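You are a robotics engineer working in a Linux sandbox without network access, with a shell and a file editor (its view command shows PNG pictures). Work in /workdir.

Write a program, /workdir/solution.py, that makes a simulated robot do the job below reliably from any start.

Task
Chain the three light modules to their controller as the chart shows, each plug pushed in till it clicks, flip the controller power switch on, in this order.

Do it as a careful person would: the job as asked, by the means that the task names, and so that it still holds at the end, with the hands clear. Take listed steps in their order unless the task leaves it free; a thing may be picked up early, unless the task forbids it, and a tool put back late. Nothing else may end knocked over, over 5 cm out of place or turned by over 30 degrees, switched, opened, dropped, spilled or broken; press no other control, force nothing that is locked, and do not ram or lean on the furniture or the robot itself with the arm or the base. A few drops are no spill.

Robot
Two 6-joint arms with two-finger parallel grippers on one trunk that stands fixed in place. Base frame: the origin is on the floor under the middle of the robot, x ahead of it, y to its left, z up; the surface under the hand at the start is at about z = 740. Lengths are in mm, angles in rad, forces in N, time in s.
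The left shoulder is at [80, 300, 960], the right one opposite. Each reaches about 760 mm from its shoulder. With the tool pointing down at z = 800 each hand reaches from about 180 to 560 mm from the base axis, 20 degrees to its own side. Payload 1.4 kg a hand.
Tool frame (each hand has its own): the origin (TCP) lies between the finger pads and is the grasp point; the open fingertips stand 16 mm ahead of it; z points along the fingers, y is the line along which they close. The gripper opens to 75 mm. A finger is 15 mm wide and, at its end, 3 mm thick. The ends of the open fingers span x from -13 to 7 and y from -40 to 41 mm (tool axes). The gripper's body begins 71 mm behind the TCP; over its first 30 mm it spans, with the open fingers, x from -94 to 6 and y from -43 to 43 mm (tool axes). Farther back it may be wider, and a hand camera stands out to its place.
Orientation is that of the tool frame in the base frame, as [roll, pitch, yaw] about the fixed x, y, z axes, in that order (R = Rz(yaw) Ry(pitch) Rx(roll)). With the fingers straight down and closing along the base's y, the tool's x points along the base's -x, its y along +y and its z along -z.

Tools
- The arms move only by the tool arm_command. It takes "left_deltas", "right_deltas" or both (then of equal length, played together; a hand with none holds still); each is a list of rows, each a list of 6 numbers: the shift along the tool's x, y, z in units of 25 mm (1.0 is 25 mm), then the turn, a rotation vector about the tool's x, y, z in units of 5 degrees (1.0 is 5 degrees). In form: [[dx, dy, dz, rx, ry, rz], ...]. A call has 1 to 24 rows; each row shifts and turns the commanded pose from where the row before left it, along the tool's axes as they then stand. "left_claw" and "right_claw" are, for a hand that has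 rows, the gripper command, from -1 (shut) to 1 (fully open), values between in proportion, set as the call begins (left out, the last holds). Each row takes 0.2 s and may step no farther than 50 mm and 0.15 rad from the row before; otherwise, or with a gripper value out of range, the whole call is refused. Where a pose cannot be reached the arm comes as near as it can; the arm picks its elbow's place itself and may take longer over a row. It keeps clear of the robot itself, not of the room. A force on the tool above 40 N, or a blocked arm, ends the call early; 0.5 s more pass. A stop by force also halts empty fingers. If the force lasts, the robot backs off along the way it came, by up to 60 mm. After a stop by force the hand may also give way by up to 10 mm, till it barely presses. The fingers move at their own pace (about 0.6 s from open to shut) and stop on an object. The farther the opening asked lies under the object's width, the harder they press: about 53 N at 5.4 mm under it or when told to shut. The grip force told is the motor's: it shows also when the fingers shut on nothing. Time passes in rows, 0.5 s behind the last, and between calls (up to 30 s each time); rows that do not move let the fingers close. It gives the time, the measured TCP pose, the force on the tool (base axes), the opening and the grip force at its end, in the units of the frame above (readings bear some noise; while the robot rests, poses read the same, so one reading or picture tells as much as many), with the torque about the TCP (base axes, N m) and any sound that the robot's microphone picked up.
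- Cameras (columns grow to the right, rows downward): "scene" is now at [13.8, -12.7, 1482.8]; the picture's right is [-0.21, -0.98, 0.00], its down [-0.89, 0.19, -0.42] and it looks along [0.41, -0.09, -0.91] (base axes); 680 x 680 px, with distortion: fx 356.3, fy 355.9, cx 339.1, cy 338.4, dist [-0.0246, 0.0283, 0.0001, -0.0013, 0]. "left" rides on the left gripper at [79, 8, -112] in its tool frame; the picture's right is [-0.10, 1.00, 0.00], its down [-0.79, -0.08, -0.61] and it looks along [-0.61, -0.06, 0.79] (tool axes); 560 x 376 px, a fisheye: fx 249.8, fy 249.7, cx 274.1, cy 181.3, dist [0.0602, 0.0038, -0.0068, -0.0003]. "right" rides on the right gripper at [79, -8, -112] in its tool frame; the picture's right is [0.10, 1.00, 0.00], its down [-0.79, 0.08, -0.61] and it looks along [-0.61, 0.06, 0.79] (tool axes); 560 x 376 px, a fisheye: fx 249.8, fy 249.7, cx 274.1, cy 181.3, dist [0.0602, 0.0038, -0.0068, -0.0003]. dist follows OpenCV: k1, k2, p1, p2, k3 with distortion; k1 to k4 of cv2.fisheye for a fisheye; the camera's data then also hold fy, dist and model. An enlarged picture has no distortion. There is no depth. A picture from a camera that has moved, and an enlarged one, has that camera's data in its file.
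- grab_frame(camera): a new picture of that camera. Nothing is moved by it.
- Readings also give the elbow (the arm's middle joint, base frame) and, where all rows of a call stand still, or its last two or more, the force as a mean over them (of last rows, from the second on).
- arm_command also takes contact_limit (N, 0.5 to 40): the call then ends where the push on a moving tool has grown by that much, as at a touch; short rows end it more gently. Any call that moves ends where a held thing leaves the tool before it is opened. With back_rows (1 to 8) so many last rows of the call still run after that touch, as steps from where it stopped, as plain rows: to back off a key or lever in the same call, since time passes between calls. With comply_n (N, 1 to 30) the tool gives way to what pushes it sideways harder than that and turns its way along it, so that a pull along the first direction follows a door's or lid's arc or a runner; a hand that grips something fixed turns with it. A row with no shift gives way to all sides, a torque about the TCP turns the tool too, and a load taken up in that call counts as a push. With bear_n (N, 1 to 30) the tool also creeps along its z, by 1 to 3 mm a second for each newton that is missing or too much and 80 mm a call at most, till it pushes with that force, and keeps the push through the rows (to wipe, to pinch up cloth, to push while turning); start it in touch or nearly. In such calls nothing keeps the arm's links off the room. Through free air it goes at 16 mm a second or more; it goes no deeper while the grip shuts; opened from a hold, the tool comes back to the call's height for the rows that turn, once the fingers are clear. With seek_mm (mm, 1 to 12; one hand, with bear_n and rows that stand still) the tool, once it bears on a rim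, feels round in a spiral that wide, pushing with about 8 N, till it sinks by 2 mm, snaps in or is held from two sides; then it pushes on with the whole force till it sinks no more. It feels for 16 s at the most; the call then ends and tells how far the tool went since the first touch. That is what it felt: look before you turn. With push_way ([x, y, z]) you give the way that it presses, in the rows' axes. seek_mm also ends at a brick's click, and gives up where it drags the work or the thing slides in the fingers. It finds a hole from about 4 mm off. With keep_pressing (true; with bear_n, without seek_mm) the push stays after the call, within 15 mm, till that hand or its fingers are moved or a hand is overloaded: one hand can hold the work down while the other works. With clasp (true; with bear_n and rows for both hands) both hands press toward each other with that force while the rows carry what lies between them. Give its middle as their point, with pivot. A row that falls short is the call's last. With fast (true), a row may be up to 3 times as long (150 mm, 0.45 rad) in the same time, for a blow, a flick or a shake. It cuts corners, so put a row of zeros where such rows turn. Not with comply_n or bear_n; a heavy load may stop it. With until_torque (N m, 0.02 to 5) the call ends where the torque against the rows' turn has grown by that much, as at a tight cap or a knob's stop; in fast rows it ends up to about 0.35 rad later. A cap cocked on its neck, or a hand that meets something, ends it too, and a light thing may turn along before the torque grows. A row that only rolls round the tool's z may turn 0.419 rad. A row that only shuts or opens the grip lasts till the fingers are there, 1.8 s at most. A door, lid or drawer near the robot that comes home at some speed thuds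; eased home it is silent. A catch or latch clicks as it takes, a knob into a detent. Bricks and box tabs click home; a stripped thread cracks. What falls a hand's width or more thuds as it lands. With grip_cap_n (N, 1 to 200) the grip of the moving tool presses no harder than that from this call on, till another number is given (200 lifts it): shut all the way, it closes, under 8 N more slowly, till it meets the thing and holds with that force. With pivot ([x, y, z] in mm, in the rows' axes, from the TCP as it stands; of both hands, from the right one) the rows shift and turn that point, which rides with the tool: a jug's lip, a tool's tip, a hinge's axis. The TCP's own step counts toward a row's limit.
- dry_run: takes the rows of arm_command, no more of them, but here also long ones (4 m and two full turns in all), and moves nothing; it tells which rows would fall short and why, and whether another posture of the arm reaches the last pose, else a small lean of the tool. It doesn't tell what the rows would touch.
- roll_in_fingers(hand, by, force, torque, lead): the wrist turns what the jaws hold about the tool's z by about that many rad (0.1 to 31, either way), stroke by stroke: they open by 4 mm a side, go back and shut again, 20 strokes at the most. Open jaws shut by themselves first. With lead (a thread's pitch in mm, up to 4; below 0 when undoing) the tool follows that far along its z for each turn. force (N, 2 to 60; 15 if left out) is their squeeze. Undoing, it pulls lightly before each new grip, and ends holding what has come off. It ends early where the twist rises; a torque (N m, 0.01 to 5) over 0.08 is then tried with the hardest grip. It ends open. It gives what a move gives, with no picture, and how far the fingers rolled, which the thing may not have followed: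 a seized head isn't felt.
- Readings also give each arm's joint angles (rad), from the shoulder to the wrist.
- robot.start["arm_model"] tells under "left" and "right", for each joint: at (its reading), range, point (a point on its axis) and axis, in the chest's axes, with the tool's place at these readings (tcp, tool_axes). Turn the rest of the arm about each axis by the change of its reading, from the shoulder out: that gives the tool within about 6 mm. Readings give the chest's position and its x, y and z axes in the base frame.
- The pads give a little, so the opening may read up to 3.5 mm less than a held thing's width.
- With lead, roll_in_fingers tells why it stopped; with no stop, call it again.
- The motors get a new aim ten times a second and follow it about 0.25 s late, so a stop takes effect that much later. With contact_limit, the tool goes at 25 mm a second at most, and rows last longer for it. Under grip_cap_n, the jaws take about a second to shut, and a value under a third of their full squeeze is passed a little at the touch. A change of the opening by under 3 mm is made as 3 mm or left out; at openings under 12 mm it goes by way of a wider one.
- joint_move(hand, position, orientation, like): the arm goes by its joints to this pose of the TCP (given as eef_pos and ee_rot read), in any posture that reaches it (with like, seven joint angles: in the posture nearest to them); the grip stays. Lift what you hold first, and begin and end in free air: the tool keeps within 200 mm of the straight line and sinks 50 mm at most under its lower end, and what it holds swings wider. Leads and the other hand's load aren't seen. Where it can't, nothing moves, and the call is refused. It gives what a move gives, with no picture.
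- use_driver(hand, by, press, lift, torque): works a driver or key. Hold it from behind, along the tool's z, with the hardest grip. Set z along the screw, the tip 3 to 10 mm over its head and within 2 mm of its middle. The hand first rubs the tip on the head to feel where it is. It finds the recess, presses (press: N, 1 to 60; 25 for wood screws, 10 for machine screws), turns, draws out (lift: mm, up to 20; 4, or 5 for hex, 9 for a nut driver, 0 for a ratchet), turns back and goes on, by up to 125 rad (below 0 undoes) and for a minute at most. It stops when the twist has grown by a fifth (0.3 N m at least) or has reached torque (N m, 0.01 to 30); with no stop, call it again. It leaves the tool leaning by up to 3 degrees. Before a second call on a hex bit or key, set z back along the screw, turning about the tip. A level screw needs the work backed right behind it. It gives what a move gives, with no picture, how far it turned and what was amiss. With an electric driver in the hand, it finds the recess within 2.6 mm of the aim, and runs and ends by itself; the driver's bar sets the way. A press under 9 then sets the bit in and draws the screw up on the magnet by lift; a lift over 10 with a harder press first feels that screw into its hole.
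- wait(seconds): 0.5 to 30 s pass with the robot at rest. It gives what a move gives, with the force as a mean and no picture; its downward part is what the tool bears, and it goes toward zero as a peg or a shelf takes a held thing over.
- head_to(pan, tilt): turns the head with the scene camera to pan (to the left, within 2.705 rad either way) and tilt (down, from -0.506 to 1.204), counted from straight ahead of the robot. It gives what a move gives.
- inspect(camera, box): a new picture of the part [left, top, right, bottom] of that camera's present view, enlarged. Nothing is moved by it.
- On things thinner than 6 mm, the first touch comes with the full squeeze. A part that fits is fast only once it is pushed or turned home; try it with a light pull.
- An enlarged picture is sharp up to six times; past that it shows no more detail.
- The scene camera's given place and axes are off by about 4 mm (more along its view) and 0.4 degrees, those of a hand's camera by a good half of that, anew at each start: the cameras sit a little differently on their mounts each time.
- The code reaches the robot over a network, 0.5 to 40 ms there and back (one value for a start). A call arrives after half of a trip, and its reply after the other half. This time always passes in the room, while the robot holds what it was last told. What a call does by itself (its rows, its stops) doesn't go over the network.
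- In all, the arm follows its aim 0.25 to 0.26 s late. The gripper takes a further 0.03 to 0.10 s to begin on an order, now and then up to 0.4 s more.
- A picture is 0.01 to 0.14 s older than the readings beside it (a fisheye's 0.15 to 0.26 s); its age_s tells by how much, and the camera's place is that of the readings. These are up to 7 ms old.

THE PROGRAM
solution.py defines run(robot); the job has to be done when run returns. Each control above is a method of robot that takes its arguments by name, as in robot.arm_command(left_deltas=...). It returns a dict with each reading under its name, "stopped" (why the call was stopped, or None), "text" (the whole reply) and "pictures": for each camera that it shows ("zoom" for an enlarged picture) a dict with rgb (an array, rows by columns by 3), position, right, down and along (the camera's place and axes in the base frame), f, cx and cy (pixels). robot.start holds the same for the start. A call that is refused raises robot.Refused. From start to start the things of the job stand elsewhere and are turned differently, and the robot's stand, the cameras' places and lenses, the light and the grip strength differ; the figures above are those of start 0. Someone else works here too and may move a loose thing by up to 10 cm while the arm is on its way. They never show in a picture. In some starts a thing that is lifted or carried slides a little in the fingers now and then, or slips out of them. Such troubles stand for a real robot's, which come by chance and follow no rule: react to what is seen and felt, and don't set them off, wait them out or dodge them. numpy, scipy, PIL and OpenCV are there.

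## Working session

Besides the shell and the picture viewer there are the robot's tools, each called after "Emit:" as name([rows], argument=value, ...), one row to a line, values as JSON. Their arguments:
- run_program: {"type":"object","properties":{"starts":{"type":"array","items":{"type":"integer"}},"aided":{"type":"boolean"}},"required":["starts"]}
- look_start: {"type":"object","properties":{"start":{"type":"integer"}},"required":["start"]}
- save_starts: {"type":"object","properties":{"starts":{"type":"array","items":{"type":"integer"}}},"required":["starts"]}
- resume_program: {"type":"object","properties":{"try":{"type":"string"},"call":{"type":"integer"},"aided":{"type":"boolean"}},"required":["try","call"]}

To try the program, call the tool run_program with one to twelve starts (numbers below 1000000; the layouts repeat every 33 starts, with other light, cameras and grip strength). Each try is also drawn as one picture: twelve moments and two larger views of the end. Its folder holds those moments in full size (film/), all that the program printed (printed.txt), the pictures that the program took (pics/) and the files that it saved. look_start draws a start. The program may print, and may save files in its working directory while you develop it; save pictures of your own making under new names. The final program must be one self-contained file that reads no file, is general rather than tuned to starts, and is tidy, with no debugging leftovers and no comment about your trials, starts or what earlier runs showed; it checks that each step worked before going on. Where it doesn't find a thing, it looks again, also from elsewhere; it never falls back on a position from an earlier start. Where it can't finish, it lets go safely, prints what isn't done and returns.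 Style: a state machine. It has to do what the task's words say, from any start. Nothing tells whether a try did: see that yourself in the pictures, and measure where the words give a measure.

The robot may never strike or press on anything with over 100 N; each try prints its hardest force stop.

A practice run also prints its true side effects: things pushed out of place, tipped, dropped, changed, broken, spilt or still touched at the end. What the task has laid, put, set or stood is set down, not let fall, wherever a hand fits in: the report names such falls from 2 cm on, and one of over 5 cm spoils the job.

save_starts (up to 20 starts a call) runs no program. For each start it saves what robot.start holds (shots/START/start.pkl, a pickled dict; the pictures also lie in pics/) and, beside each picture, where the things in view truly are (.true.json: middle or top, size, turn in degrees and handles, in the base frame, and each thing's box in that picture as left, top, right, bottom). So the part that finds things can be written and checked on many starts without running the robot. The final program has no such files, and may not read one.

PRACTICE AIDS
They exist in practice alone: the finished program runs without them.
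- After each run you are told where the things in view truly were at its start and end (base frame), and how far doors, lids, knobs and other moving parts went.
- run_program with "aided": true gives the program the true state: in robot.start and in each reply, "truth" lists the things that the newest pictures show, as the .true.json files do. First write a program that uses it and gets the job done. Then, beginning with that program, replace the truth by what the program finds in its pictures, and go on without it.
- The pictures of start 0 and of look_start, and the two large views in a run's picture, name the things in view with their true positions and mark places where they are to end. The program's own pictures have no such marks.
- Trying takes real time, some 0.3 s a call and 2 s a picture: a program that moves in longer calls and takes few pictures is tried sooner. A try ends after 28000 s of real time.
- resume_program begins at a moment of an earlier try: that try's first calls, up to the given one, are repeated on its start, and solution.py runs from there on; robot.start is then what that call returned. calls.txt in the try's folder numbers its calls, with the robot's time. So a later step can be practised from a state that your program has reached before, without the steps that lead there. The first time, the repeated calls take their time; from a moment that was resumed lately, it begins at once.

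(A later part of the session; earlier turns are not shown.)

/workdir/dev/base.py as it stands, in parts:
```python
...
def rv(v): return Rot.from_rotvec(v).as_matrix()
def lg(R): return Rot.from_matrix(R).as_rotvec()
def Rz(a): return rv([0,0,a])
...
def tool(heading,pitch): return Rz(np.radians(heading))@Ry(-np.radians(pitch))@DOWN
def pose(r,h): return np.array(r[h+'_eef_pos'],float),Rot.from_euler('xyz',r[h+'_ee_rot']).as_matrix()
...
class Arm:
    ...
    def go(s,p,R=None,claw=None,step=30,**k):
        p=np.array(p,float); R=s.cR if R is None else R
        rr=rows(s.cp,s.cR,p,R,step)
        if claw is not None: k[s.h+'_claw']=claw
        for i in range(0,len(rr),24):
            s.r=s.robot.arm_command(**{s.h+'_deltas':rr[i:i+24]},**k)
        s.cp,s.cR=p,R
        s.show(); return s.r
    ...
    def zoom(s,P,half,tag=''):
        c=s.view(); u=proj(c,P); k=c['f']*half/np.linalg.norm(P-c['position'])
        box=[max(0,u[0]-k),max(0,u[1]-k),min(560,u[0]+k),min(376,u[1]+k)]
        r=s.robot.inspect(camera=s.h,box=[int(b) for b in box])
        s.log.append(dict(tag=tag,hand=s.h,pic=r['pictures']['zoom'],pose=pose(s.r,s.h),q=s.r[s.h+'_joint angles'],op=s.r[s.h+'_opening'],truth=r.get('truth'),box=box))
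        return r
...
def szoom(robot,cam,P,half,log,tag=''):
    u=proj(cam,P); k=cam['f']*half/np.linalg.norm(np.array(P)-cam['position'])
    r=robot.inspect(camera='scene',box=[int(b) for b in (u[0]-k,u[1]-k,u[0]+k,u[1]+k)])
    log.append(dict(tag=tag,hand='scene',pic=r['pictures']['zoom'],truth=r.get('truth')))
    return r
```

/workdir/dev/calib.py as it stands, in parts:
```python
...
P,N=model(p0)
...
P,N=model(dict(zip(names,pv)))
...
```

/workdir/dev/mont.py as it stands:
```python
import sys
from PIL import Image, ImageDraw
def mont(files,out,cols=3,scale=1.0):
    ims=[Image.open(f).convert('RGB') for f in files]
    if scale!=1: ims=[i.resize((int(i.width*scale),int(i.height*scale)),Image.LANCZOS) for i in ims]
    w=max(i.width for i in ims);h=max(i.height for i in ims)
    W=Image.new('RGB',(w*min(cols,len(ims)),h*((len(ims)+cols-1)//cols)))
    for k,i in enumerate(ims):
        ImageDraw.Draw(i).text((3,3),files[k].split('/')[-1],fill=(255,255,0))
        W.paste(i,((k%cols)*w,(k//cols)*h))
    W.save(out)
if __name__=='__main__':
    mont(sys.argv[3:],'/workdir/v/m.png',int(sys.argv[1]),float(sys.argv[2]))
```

View /workdir/v/m.png

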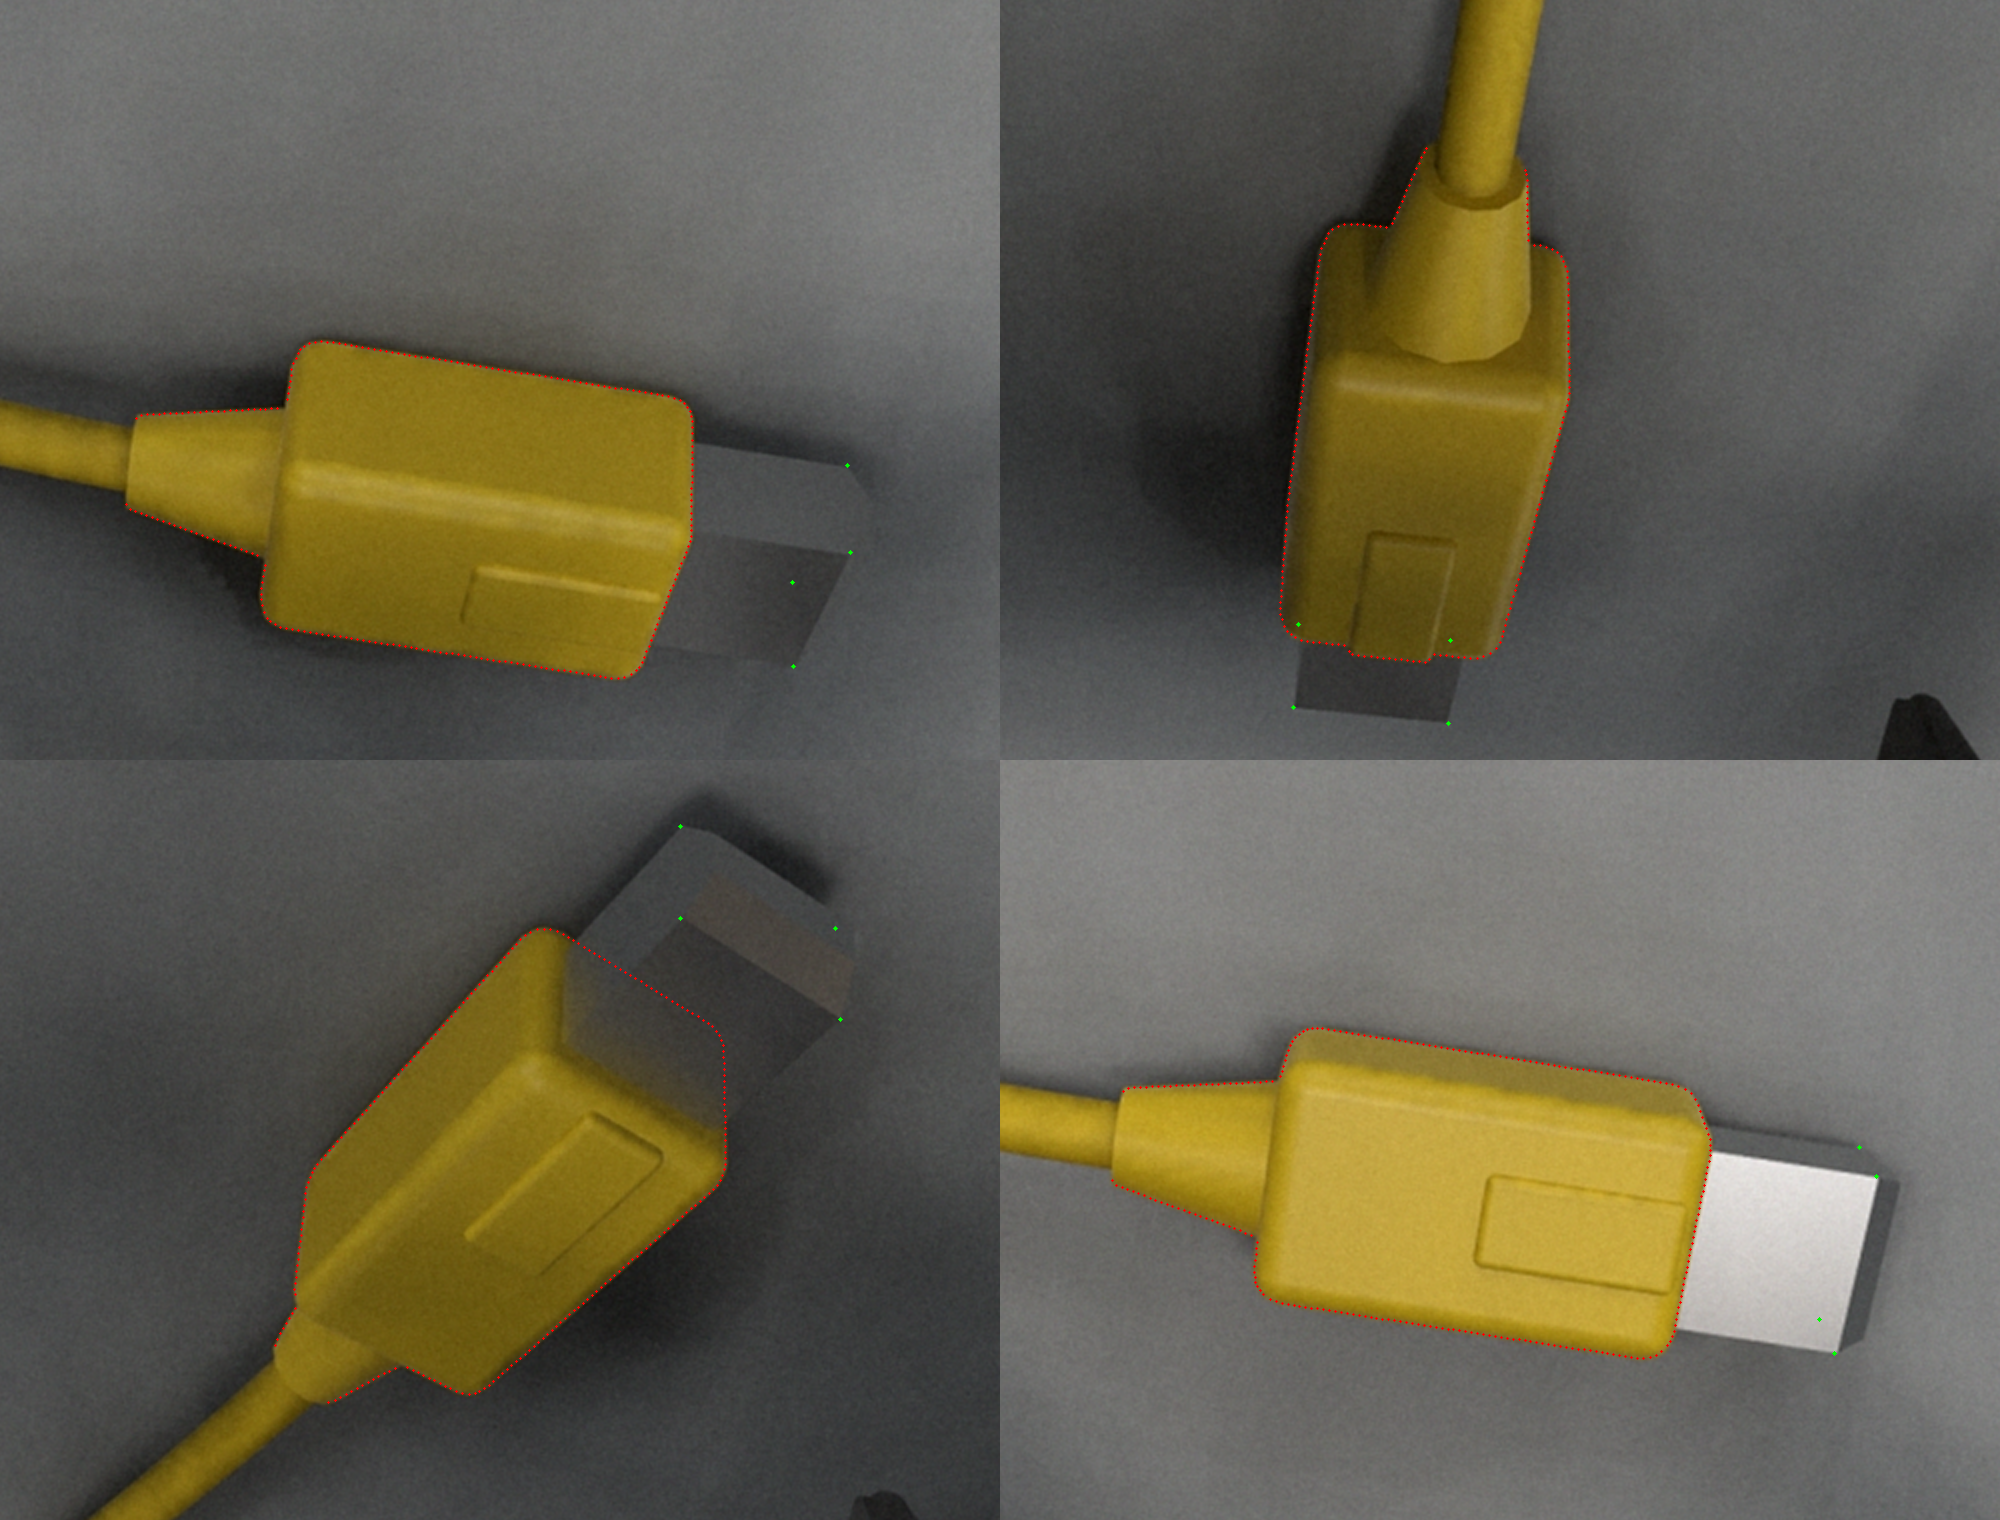

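```bash
cd /workdir
cat >> dev/base.py <<'EOF'
class Kin:
    def __init__(s,m):
        k=[i for i,a in enumerate(m['axis']) if any(a)]; s.k=k
        s.at=np.array(m['at'])[k]; s.P=np.array(m['point'])[k]+[0,0,960]; A=np.array(m['axis'])[k]; s.A=A/np.linalg.norm(A,axis=1)[:,None]
        s.rng=np.array(m['range'])[k]; s.tcp=np.array(m['tcp'])+[0,0,960]; s.R0=Rot.from_matrix(np.array(m['tool_axes']).T).as_matrix()
    def fk(s,q):
        R=np.eye(3);t=np.zeros(3);A=[];P=[]
        for p,a,Ri in zip(s.P,s.A,rv(s.A*(q-s.at)[:,None])):
            A.append(R@a);P.append(R@p+t); t=t+R@(p-Ri@p);R=R@Ri
        p=R@s.tcp+t;A=np.array(A)
        return p,R@s.R0,np.vstack([np.cross(A,p-np.array(P)).T,A.T])
    def ik(s,p,R,q):
        q=np.array(q,float)
        for i in range(40):
            a,B,J=s.fk(q); e=np.r_[p-a,lg(R@B.T)]
            if abs(e[:3]).max()<1e-3 and abs(e[3:]).max()<1e-5: return q
            d=np.linalg.lstsq(J,e,rcond=None)[0]; q=q+d*min(1,.5/abs(d).max())
        return None
EOF
cat > dev/t3.py <<'EOF'
def run(robot):
    log=[];mv=[]
    L=Arm(robot,'left',log);R=Arm(robot,'right',log)
    sc=robot.start['pictures']['scene'];A=np.array
    L.go([560,200,1000],tool(0,60))
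    L.go([560,200,1000],tool(0,60)@Rz(np.radians(90)),claw=-0.6)
    szoom(robot,sc,[530,200,1020],70,log,'g1'); szoom(robot,sc,[470,200,1050],170,log,'g2')
    L.go([560,200,1000],tool(0,60)); L.go([400,300,880],tool(0,0))
    rng=np.random.default_rng(0)
    for a,ys in ((L,(200,50)),(R,(-400,-150))):
        for y in ys:
            a.go([440,y,850],tool(0,25)); a.go([460,y,800],tool(0,25)); c=a.cp.copy()
            for i in range(30):
                amp=(8,3,1.5)[i//10]
                p=a.cp+rng.normal(size=3)*amp-(a.cp-c)*.3; Q=rv(rng.normal(size=3)*amp*.003-lg(a.cR@tool(0,25).T)*.3)@a.cR
                a.go(p,Q,step=4); mv.append((a.h,a.cp,a.cR,{k:v for k,v in a.r.items() if k.startswith(a.h)}))
                if i%5==4: a.zoom(A([510,y,770.]),100,'f')
            a.go([440,y,860])
        a.go([400,np.sign(ys[0])*350,880],tool(0,0))
    pickle.dump((log,mv,robot.start['arm_model']),open('out.pkl','wb'))
    print('\n'*1+' '*3000)
EOF
cat dev/base.py dev/t3.py > solution.py
```

```text
(no output)
```

Emit:
run_program(starts=[0])

```text
start 0: the program ran to its end; ended at 151 s after 164 calls; force stops 0; side effects: none; picture: runs/006_start0/film.png
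truly, at the start (base frame, mm): yellow patch lead middle [371.0, -136.0, 743.0]; yellow plug middle [326.0, -40.0, 747.0], turned -3.0 degrees; yellow plug middle [426.0, -45.0, 747.0], turned -3.0 degrees; blue patch lead middle [409.0, -346.0, 743.0]; blue plug middle [426.0, -451.0, 747.0], turned 161.0 degrees; blue plug middle [331.0, -418.0, 747.0], turned 161.0 degrees; red patch lead middle [336.0, 43.0, 743.0]; red plug middle [335.0, 149.0, 747.0], turned -27.0 degrees; red plug middle [423.0, 103.0, 747.0], turned -27.0 degrees; controller power switch middle [555.0, 220.0, 819.0], turned to -7.0 degrees (shut -7.0, open 7.0); wiring chart middle [758.0, -177.0, 873.0], turned -87.0 degrees
truly, at the end (base frame, mm): yellow patch lead middle [371.0, -136.0, 743.0]; yellow plug middle [326.0, -40.0, 747.0], turned -3.0 degrees; yellow plug middle [426.0, -45.0, 747.0], turned -3.0 degrees; blue patch lead middle [409.0, -346.0, 743.0]; blue plug middle [426.0, -451.0, 747.0], turned 161.0 degrees; blue plug middle [331.0, -418.0, 747.0], turned 161.0 degrees; red patch lead middle [336.0, 43.0, 743.0]; red plug middle [335.0, 149.0, 747.0], turned -27.0 degrees; red plug middle [423.0, 103.0, 747.0], turned -27.0 degrees; controller power switch middle [555.0, 220.0, 819.0], turned to -7.0 degrees (shut -7.0, open 7.0); wiring chart middle [758.0, -177.0, 873.0], turned -87.0 degrees
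truly, parts that move: controller power switch turns from -7 (shut) to 7 (open) degrees: -7 at the start, -7 to -7 on the way, -7 at the end
```

```bash
cd /workdir; d=$(ls -d runs/* | tail -1); head -6 $d/printed.txt; python3 dev/mont.py 2 1.3 $(ls $d/pics/*zoom.png | head -2)
```

```text
 l t 2.4 at [561.3 200.4 995.8] err [ 1.3  0.4 -4.2] [-0.19  0.81 -0.01] F [2.3, -0.9, 1.1] op 75.0 0.0 None []
 l t 5.8 at [ 561.2  200.5 1005.3] err [1.2 0.5 5.3] [-0.69 -0.31  0.41] F [3.6, -1.7, 2.5] op 15.1 0.1 None []
 l t 9.2 at [560.8 198.4 994. ] err [ 0.8 -1.6 -6. ] [0.86 0.46 0.06] F [4.2, -2.2, -0.1] op 15.1 0.0 None []
 l t 11.6 at [401.  299.7 882.1] err [ 1.  -0.3  2.1] [ 0.49 -0.69 -0.03] F [-6.7, -0.2, -1.4] op 15.1 0.0 None []
 l t 13.0 at [440.1 200.4 845.9] err [ 0.1  0.4 -4.1] [ 0.09  0.88 -0.28] F [5.8, -1.9, -0.2] op 15.1 0.0 None []
 l t 13.9 at [454.3 198.7 799.4] err [-5.7 -1.3 -0.6] [ 0.08  0.71 -0.05] F [-5.1, 0.5, 0.6] op 15.1 0.0 None []
```

View /workdir/v/m.png

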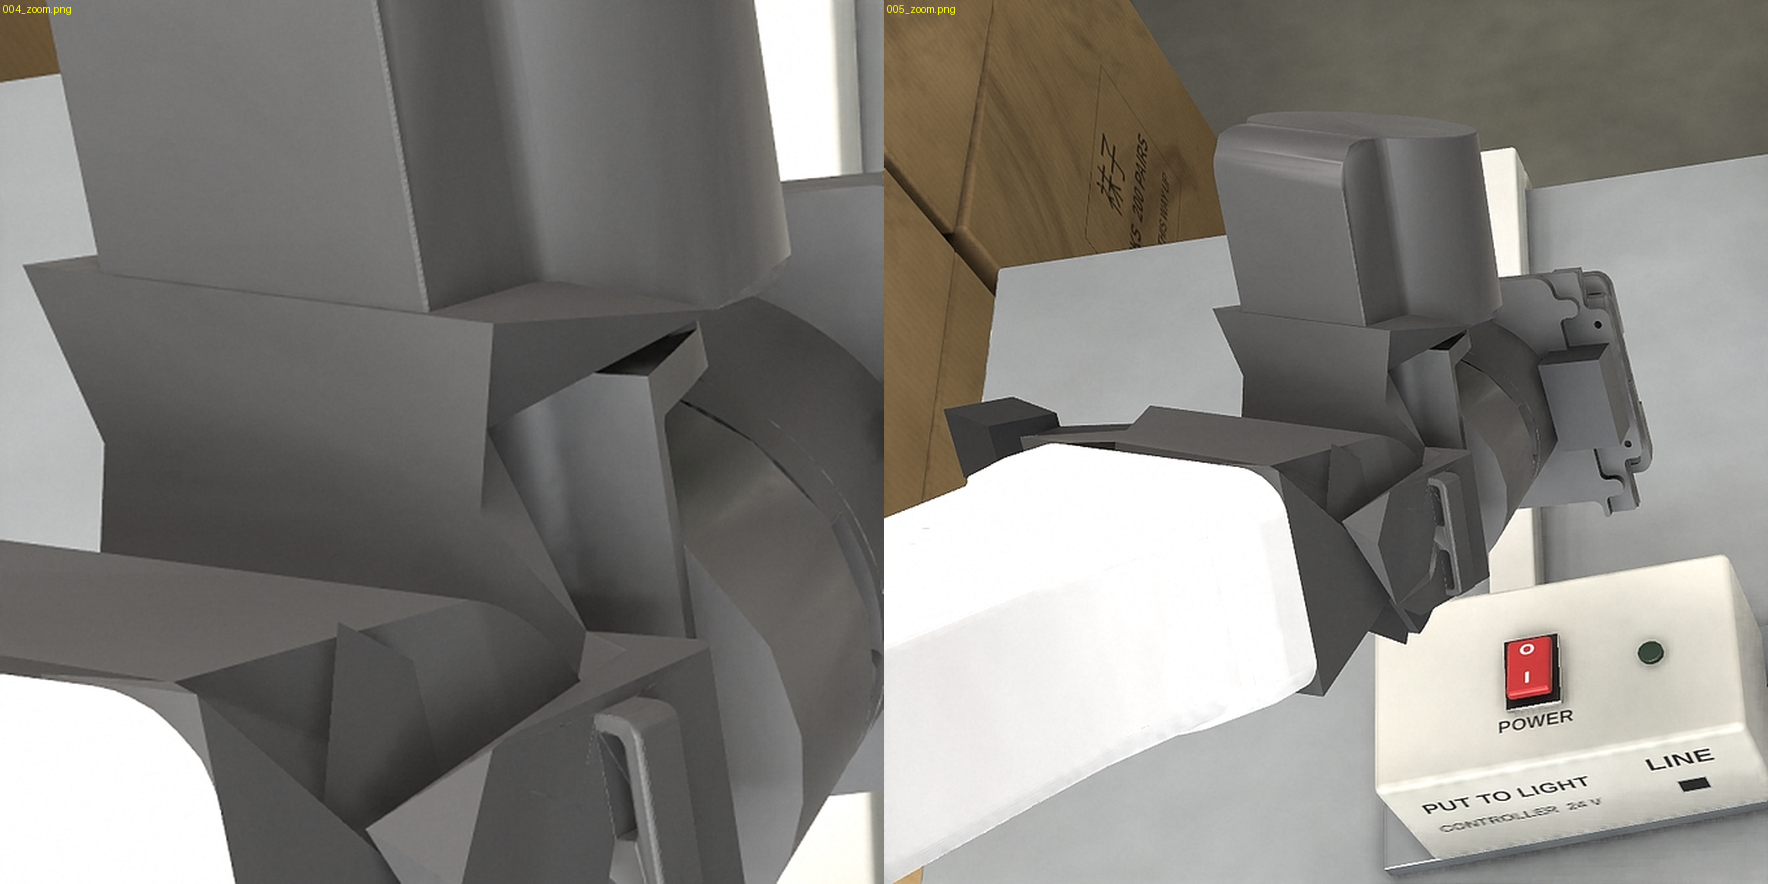

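```bash
cd /workdir; cat > dev/an1.py <<'EOF'
exec(open('/workdir/dev/base.py').read())
log,mv,model=pickle.load(open('runs/006_start0/out.pkl','rb'))
K={h:Kin(model[h]) for h in ('left','right')}
D=[]
for h,cp,cR,r in mv:
    k=K[h]; q=np.array(r[h+'_joint angles'])[k.k]; p,R=pose(r,h)
    qm=k.ik(p,R,q); qc=k.ik(cp,cR,q); J=k.fk(qm)[2].copy(); J[:3]/=1000
    tau=J.T@np.r_[r[h+'_force'],r[h+'_wrist_torque']]
    D.append((qm,qc,q,tau))
D=np.array(D)
for b in range(4):
    d=D[b*30:b*30+30]
    print('block',b,'ik-read',(d[:,0]-d[:,2]).mean(0)*1e3,(d[:,0]-d[:,2]).std(0)*1e3)
    lag=(d[1:,1]-d[1:,0])*1e3; dq=np.diff(d[:,0],axis=0)*1e3
    for j in range(6):
        up=lag[dq[:,j]>1,j];dn=lag[dq[:,j]<-1,j]
        A=np.c_[lag[:,j],np.ones(29)];c=np.linalg.lstsq(A,d[1:,3,j],rcond=None)[0]
        print(j,'up',np.sort(up).round(1),'dn',np.sort(dn).round(1),'k %.1f off %.2f res %.2f'%(c[0]*1e3,c[1],(A@c-d[1:,3,j]).std()))
EOF
python3 dev/an1.py
```

```text
block 0 ik-read [-0.1   0.29 -0.23  0.05 -0.14 -0.09] [0.73 0.73 1.14 0.89 0.86 1.  ]
0 up [-0.6  1.   2.3  2.9  3.6  4.5  4.8  5.4  6.   6.2  6.5  6.9] dn [-6.4 -5.6 -5.2 -4.8 -3.9 -3.2 -1.8 -0.2  0.1  2.   2.2] k -54.7 off 0.03 res 0.23
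1 up [-2.5  6.4  6.6  8.9  9.1  9.7 10.2 10.3 10.5 12.  14.9] dn [-19.4 -17.5 -13.2  -8.6  -4.7   4.2] k 6.8 off 0.05 res 0.44
2 up [-2.2  3.4  4.   5.3  5.7  7.5  7.6  8.9  8.9 15.4] dn [-21.4 -16.8 -12.7 -11.3 -11.1 -10.   -9.9  -8.7  -5.1  -4.    2.4   4.7] k -95.2 off -0.17 res 0.59
3 up [-1.9  4.6  5.6  5.7  7.4  7.9  8.2  8.8  9.2  9.7 17.8 19.5] dn [-19.   -9.1  -8.8  -8.7  -8.5  -6.6  -4.9  -4.7  -4.   -3.4  -3.4  -2.   -1.9  -1.3   1. ] k 25.5 off -0.02 res 0.60
4 up [-2.5 -2.2  3.   4.2  5.5  6.2  6.4  6.8  8.3 12. ] dn [-11.1  -9.9  -8.3  -6.9  -6.3  -5.2  -4.3  -3.6  -3.3  -2.6  -1.4   0.2   1.6] k 5.5 off 0.01 res 0.12
5 up [-3.1 -1.5  2.6  6.   7.2  7.4  8.3  8.5 11.6 13.6] dn [-11.8 -11.5 -10.4  -9.6  -8.7  -8.4  -7.7  -7.   -4.7  -4.4  -4.2  -4.1] k -6.8 off 0.01 res 0.05
block 1 ik-read [ 0.14 -0.11 -0.45  0.38 -0.31 -0.24] [0.68 0.81 1.31 1.41 0.9  0.97]
0 up [-1.1 -1.  -0.3  1.3  1.9  2.   2.3  2.4  3.1  4.1  5.3  5.7] dn [-6.3 -6.  -5.6 -5.3 -5.1 -4.7 -3.5 -2.8 -0.5 -0.3  0.9  2.2  2.8  3.1] k -27.1 off -0.04 res 0.31
1 up [-14.  -13.2  -0.7   2.9   8.9   9.6  10.2  12.1  13.5  14.6  18. ] dn [-23.3 -20.8 -19.7 -18.7 -17.6 -15.7  -9.9  -7.6  -2.1] k 10.2 off 0.23 res 0.36
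2 up [-8.7 -0.8  0.8  3.   7.7  8.6 12.2 12.6 13.7] dn [-22.  -16.9 -15.8 -14.6 -14.3 -12.9 -11.6 -11.4 -10.7  -7.2  -6.   -5.   -4.9  -4.3  -3.8  -0.7   1.1] k -86.1 off -0.12 res 0.76
3 up [-5.8 -0.9  2.3  3.5  3.7  3.9  4.   4.5  6.2  9.6  9.7 10.  10.7 10.7 12.4 12.7 14.2 20.2] dn [-13.8 -10.7  -5.7  -5.2  -4.4  -3.    1.9   7.3] k 62.8 off -0.09 res 0.64
4 up [-3.3 -1.4 -0.3  0.3  1.2  2.5  3.   4.7  5.1  6.6  7.9  8.9] dn [-8.1 -7.7 -6.9 -6.8 -4.6 -4.1 -3.9 -3.4 -1.7 -1.7 -0.5 -0.3  2.3] k -3.4 off 0.02 res 0.12
5 up [-3.5  3.1  3.9  7.   8.9 10.2 11.7] dn [-13.8 -13.2 -12.9 -11.7 -11.5  -7.9  -7.5  -6.7  -6.4  -2.9   8.5] k -3.3 off -0.01 res 0.09
block 2 ik-read [ 0.19 -0.03  0.19 -0.23  0.08  0.06] [0.64 0.75 1.3  1.39 0.84 0.8 ]
0 up [1.2 2.1 2.2 2.3 2.5 2.9 4.2 4.6 5. ] dn [-6.4 -4.5 -3.2 -3.2 -2.8 -2.5 -2.4 -0.8 -0.6 -0.5 -0.1  0.1  0.8  2.5  3.2] k -70.8 off 0.13 res 0.20
1 up [-9.3 -1.5 -0.3  3.4  7.8  7.8  8.9  9.5 10.  11.2] dn [-17.3 -16.3 -15.8 -15.5 -14.5 -10.8 -10.2  -7.4  -6.9  -5.7] k -4.7 off 0.30 res 0.51
2 up [-4.6  3.4  4.3  4.5  5.   5.1  5.5  6.2  8.2 12.5] dn [-13.6 -13.3 -12.1 -10.3  -9.8  -9.3  -8.   -7.9  -7.5  -7.4  -7.   -6.9  -6.3  -5.3  -5.   -3.5  -3.1   4.1] k -112.3 off 0.18 res 0.59
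3 up [-2.1 -1.2 -0.1  1.2  3.9  4.7  4.8  5.1  7.1  7.7  7.7  8.2  9.5 10.  11.1 13.9 14.3] dn [-15.5 -11.4  -9.   -7.6  -7.5  -6.7  -6.1  -4.8  -3.7   6. ] k 46.8 off 0.22 res 0.46
4 up [ 1.9  3.7  4.1  5.7  6.   7.1  9.1  9.8 10.2 12.8 14.1] dn [-11.  -10.4  -4.6  -4.5  -4.1  -4.   -1.7  -0.7   1.7   4.1   4.3   4.5  12.6] k 6.8 off -0.05 res 0.11
5 up [0.1 1.3 1.5 3.3 3.4 4.5 5.4 7.2 7.3 7.9] dn [-12.6 -10.4 -10.2  -9.1  -6.5  -5.6  -5.5  -5.2  -5.2  -4.7  -3.5  -2.7  -2.6  -2.3] k -8.7 off 0.02 res 0.05
block 3 ik-read [-0.03  0.4  -0.46  0.35 -0.2  -0.04] [0.7  0.87 1.26 1.21 0.93 0.94]
0 up [-3.8 -2.3 -1.9 -0.2  0.1  0.4  0.8  1.   1.1  2.7  4.   6.1] dn [-7.9 -6.1 -5.9 -5.2 -4.7 -3.9 -3.6 -3.2 -1.6  1.4] k -39.6 off 0.03 res 0.25
1 up [-7.4  5.   6.5  9.8 10.4 12.3] dn [-23.1 -22.3 -20.6 -18.7 -18.4 -17.6 -17.2 -14.8 -10. ] k -11.2 off 0.07 res 0.49
2 up [ 0.9  2.2  5.2  7.   8.6  9.6  9.8 10.  10.7 13.4 17.1] dn [-11.1  -9.   -7.8  -6.2  -5.   -4.8  -2.3  -1.7  -0.8  -0.5] k -98.4 off 0.36 res 0.68
3 up [-4.  -2.1 -1.7 -0.6 -0.2  1.1  2.4  2.9  4.7  5.6  7.7  8.7 10. ] dn [-16.3 -12.6 -12.1 -11.9 -10.6 -10.5  -9.4  -4.1  -1.5  -0.9  -0.9  -0.7] k 26.6 off 0.02 res 0.65
4 up [-2.6  0.4  3.5  3.6  8.4  8.5 10.1 10.2 10.5] dn [-12.6 -11.5 -10.6  -9.1  -8.2  -7.9  -7.7  -6.6  -6.4  -6.1  -5.3  -2.6  -1.9  -1.6] k 4.0 off -0.03 res 0.10
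5 up [-1.9 -1.3 -0.5  2.1  5.4  7.   7.7  8.5 10.2] dn [-12.3  -5.6  -4.8  -4.6  -3.4  -3.3  -3.1  -3.1  -3.   -1.7  -1.2  12.1] k -8.8 off 0.01 res 0.06
```

```bash
cd /workdir; cat > dev/plot.py <<'EOF'
import numpy as np, cv2
def panel(series,title,w=600,h=260,scatter=False):
    im=np.full((h,w,3),255,np.uint8); cols=[(0,0,255),(255,0,0),(0,150,0),(0,0,0),(200,0,200),(0,180,180)]
    S=[(np.arange(len(s)),np.asarray(s)) if not isinstance(s,tuple) else s for s in series]
    x0=min(np.min(s[0]) for s in S);x1=max(np.max(s[0]) for s in S);y0=min(np.min(s[1]) for s in S);y1=max(np.max(s[1]) for s in S)
    f=lambda x,y:(int(10+(x-x0)/(x1-x0+1e-9)*(w-20)),int(h-10-(y-y0)/(y1-y0+1e-9)*(h-35)))
    if y0<0<y1: cv2.line(im,f(x0,0),f(x1,0),(200,200,200))
    if x0<0<x1: cv2.line(im,f(0,y0),f(0,y1),(200,200,200))
    for (xs,ys),c in zip(S,cols):
        pts=[f(x,y) for x,y in zip(xs,ys)]
        for p in pts: cv2.circle(im,p,2,c,-1)
        if not scatter: cv2.polylines(im,[np.array(pts)],False,c,1,cv2.LINE_AA)
    cv2.putText(im,'%s x[%.3g,%.3g] y[%.3g,%.3g]'%(title,x0,x1,y0,y1),(5,15),0,.45,(0,0,0),1,cv2.LINE_AA); cv2.rectangle(im,(0,0),(w-1,h-1),(0,0,0))
    return im
def save(ps,cols=3):
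    while len(ps)%cols: ps.append(np.zeros_like(ps[0]))
    cv2.imwrite('/workdir/v/m.png',np.vstack([np.hstack(ps[i:i+cols]) for i in range(0,len(ps),cols)]))
EOF
cat >> dev/an1.py <<'EOF'
exec(open('/workdir/dev/plot.py').read())
ps=[]
for j in range(6):
  for b in (1,2,3):
    d=D[b*30:b*30+30]; z=d[:,1,j].mean()
    ps.append(panel([(d[:,1,j]-z)*1e3,(d[:,0,j]-z)*1e3,(d[:,2,j]-z)*1e3],'b%d j%d'%(b,j),h=220))
save(ps)
EOF
python3 dev/an1.py >/dev/null
```

```text
(no output)
```

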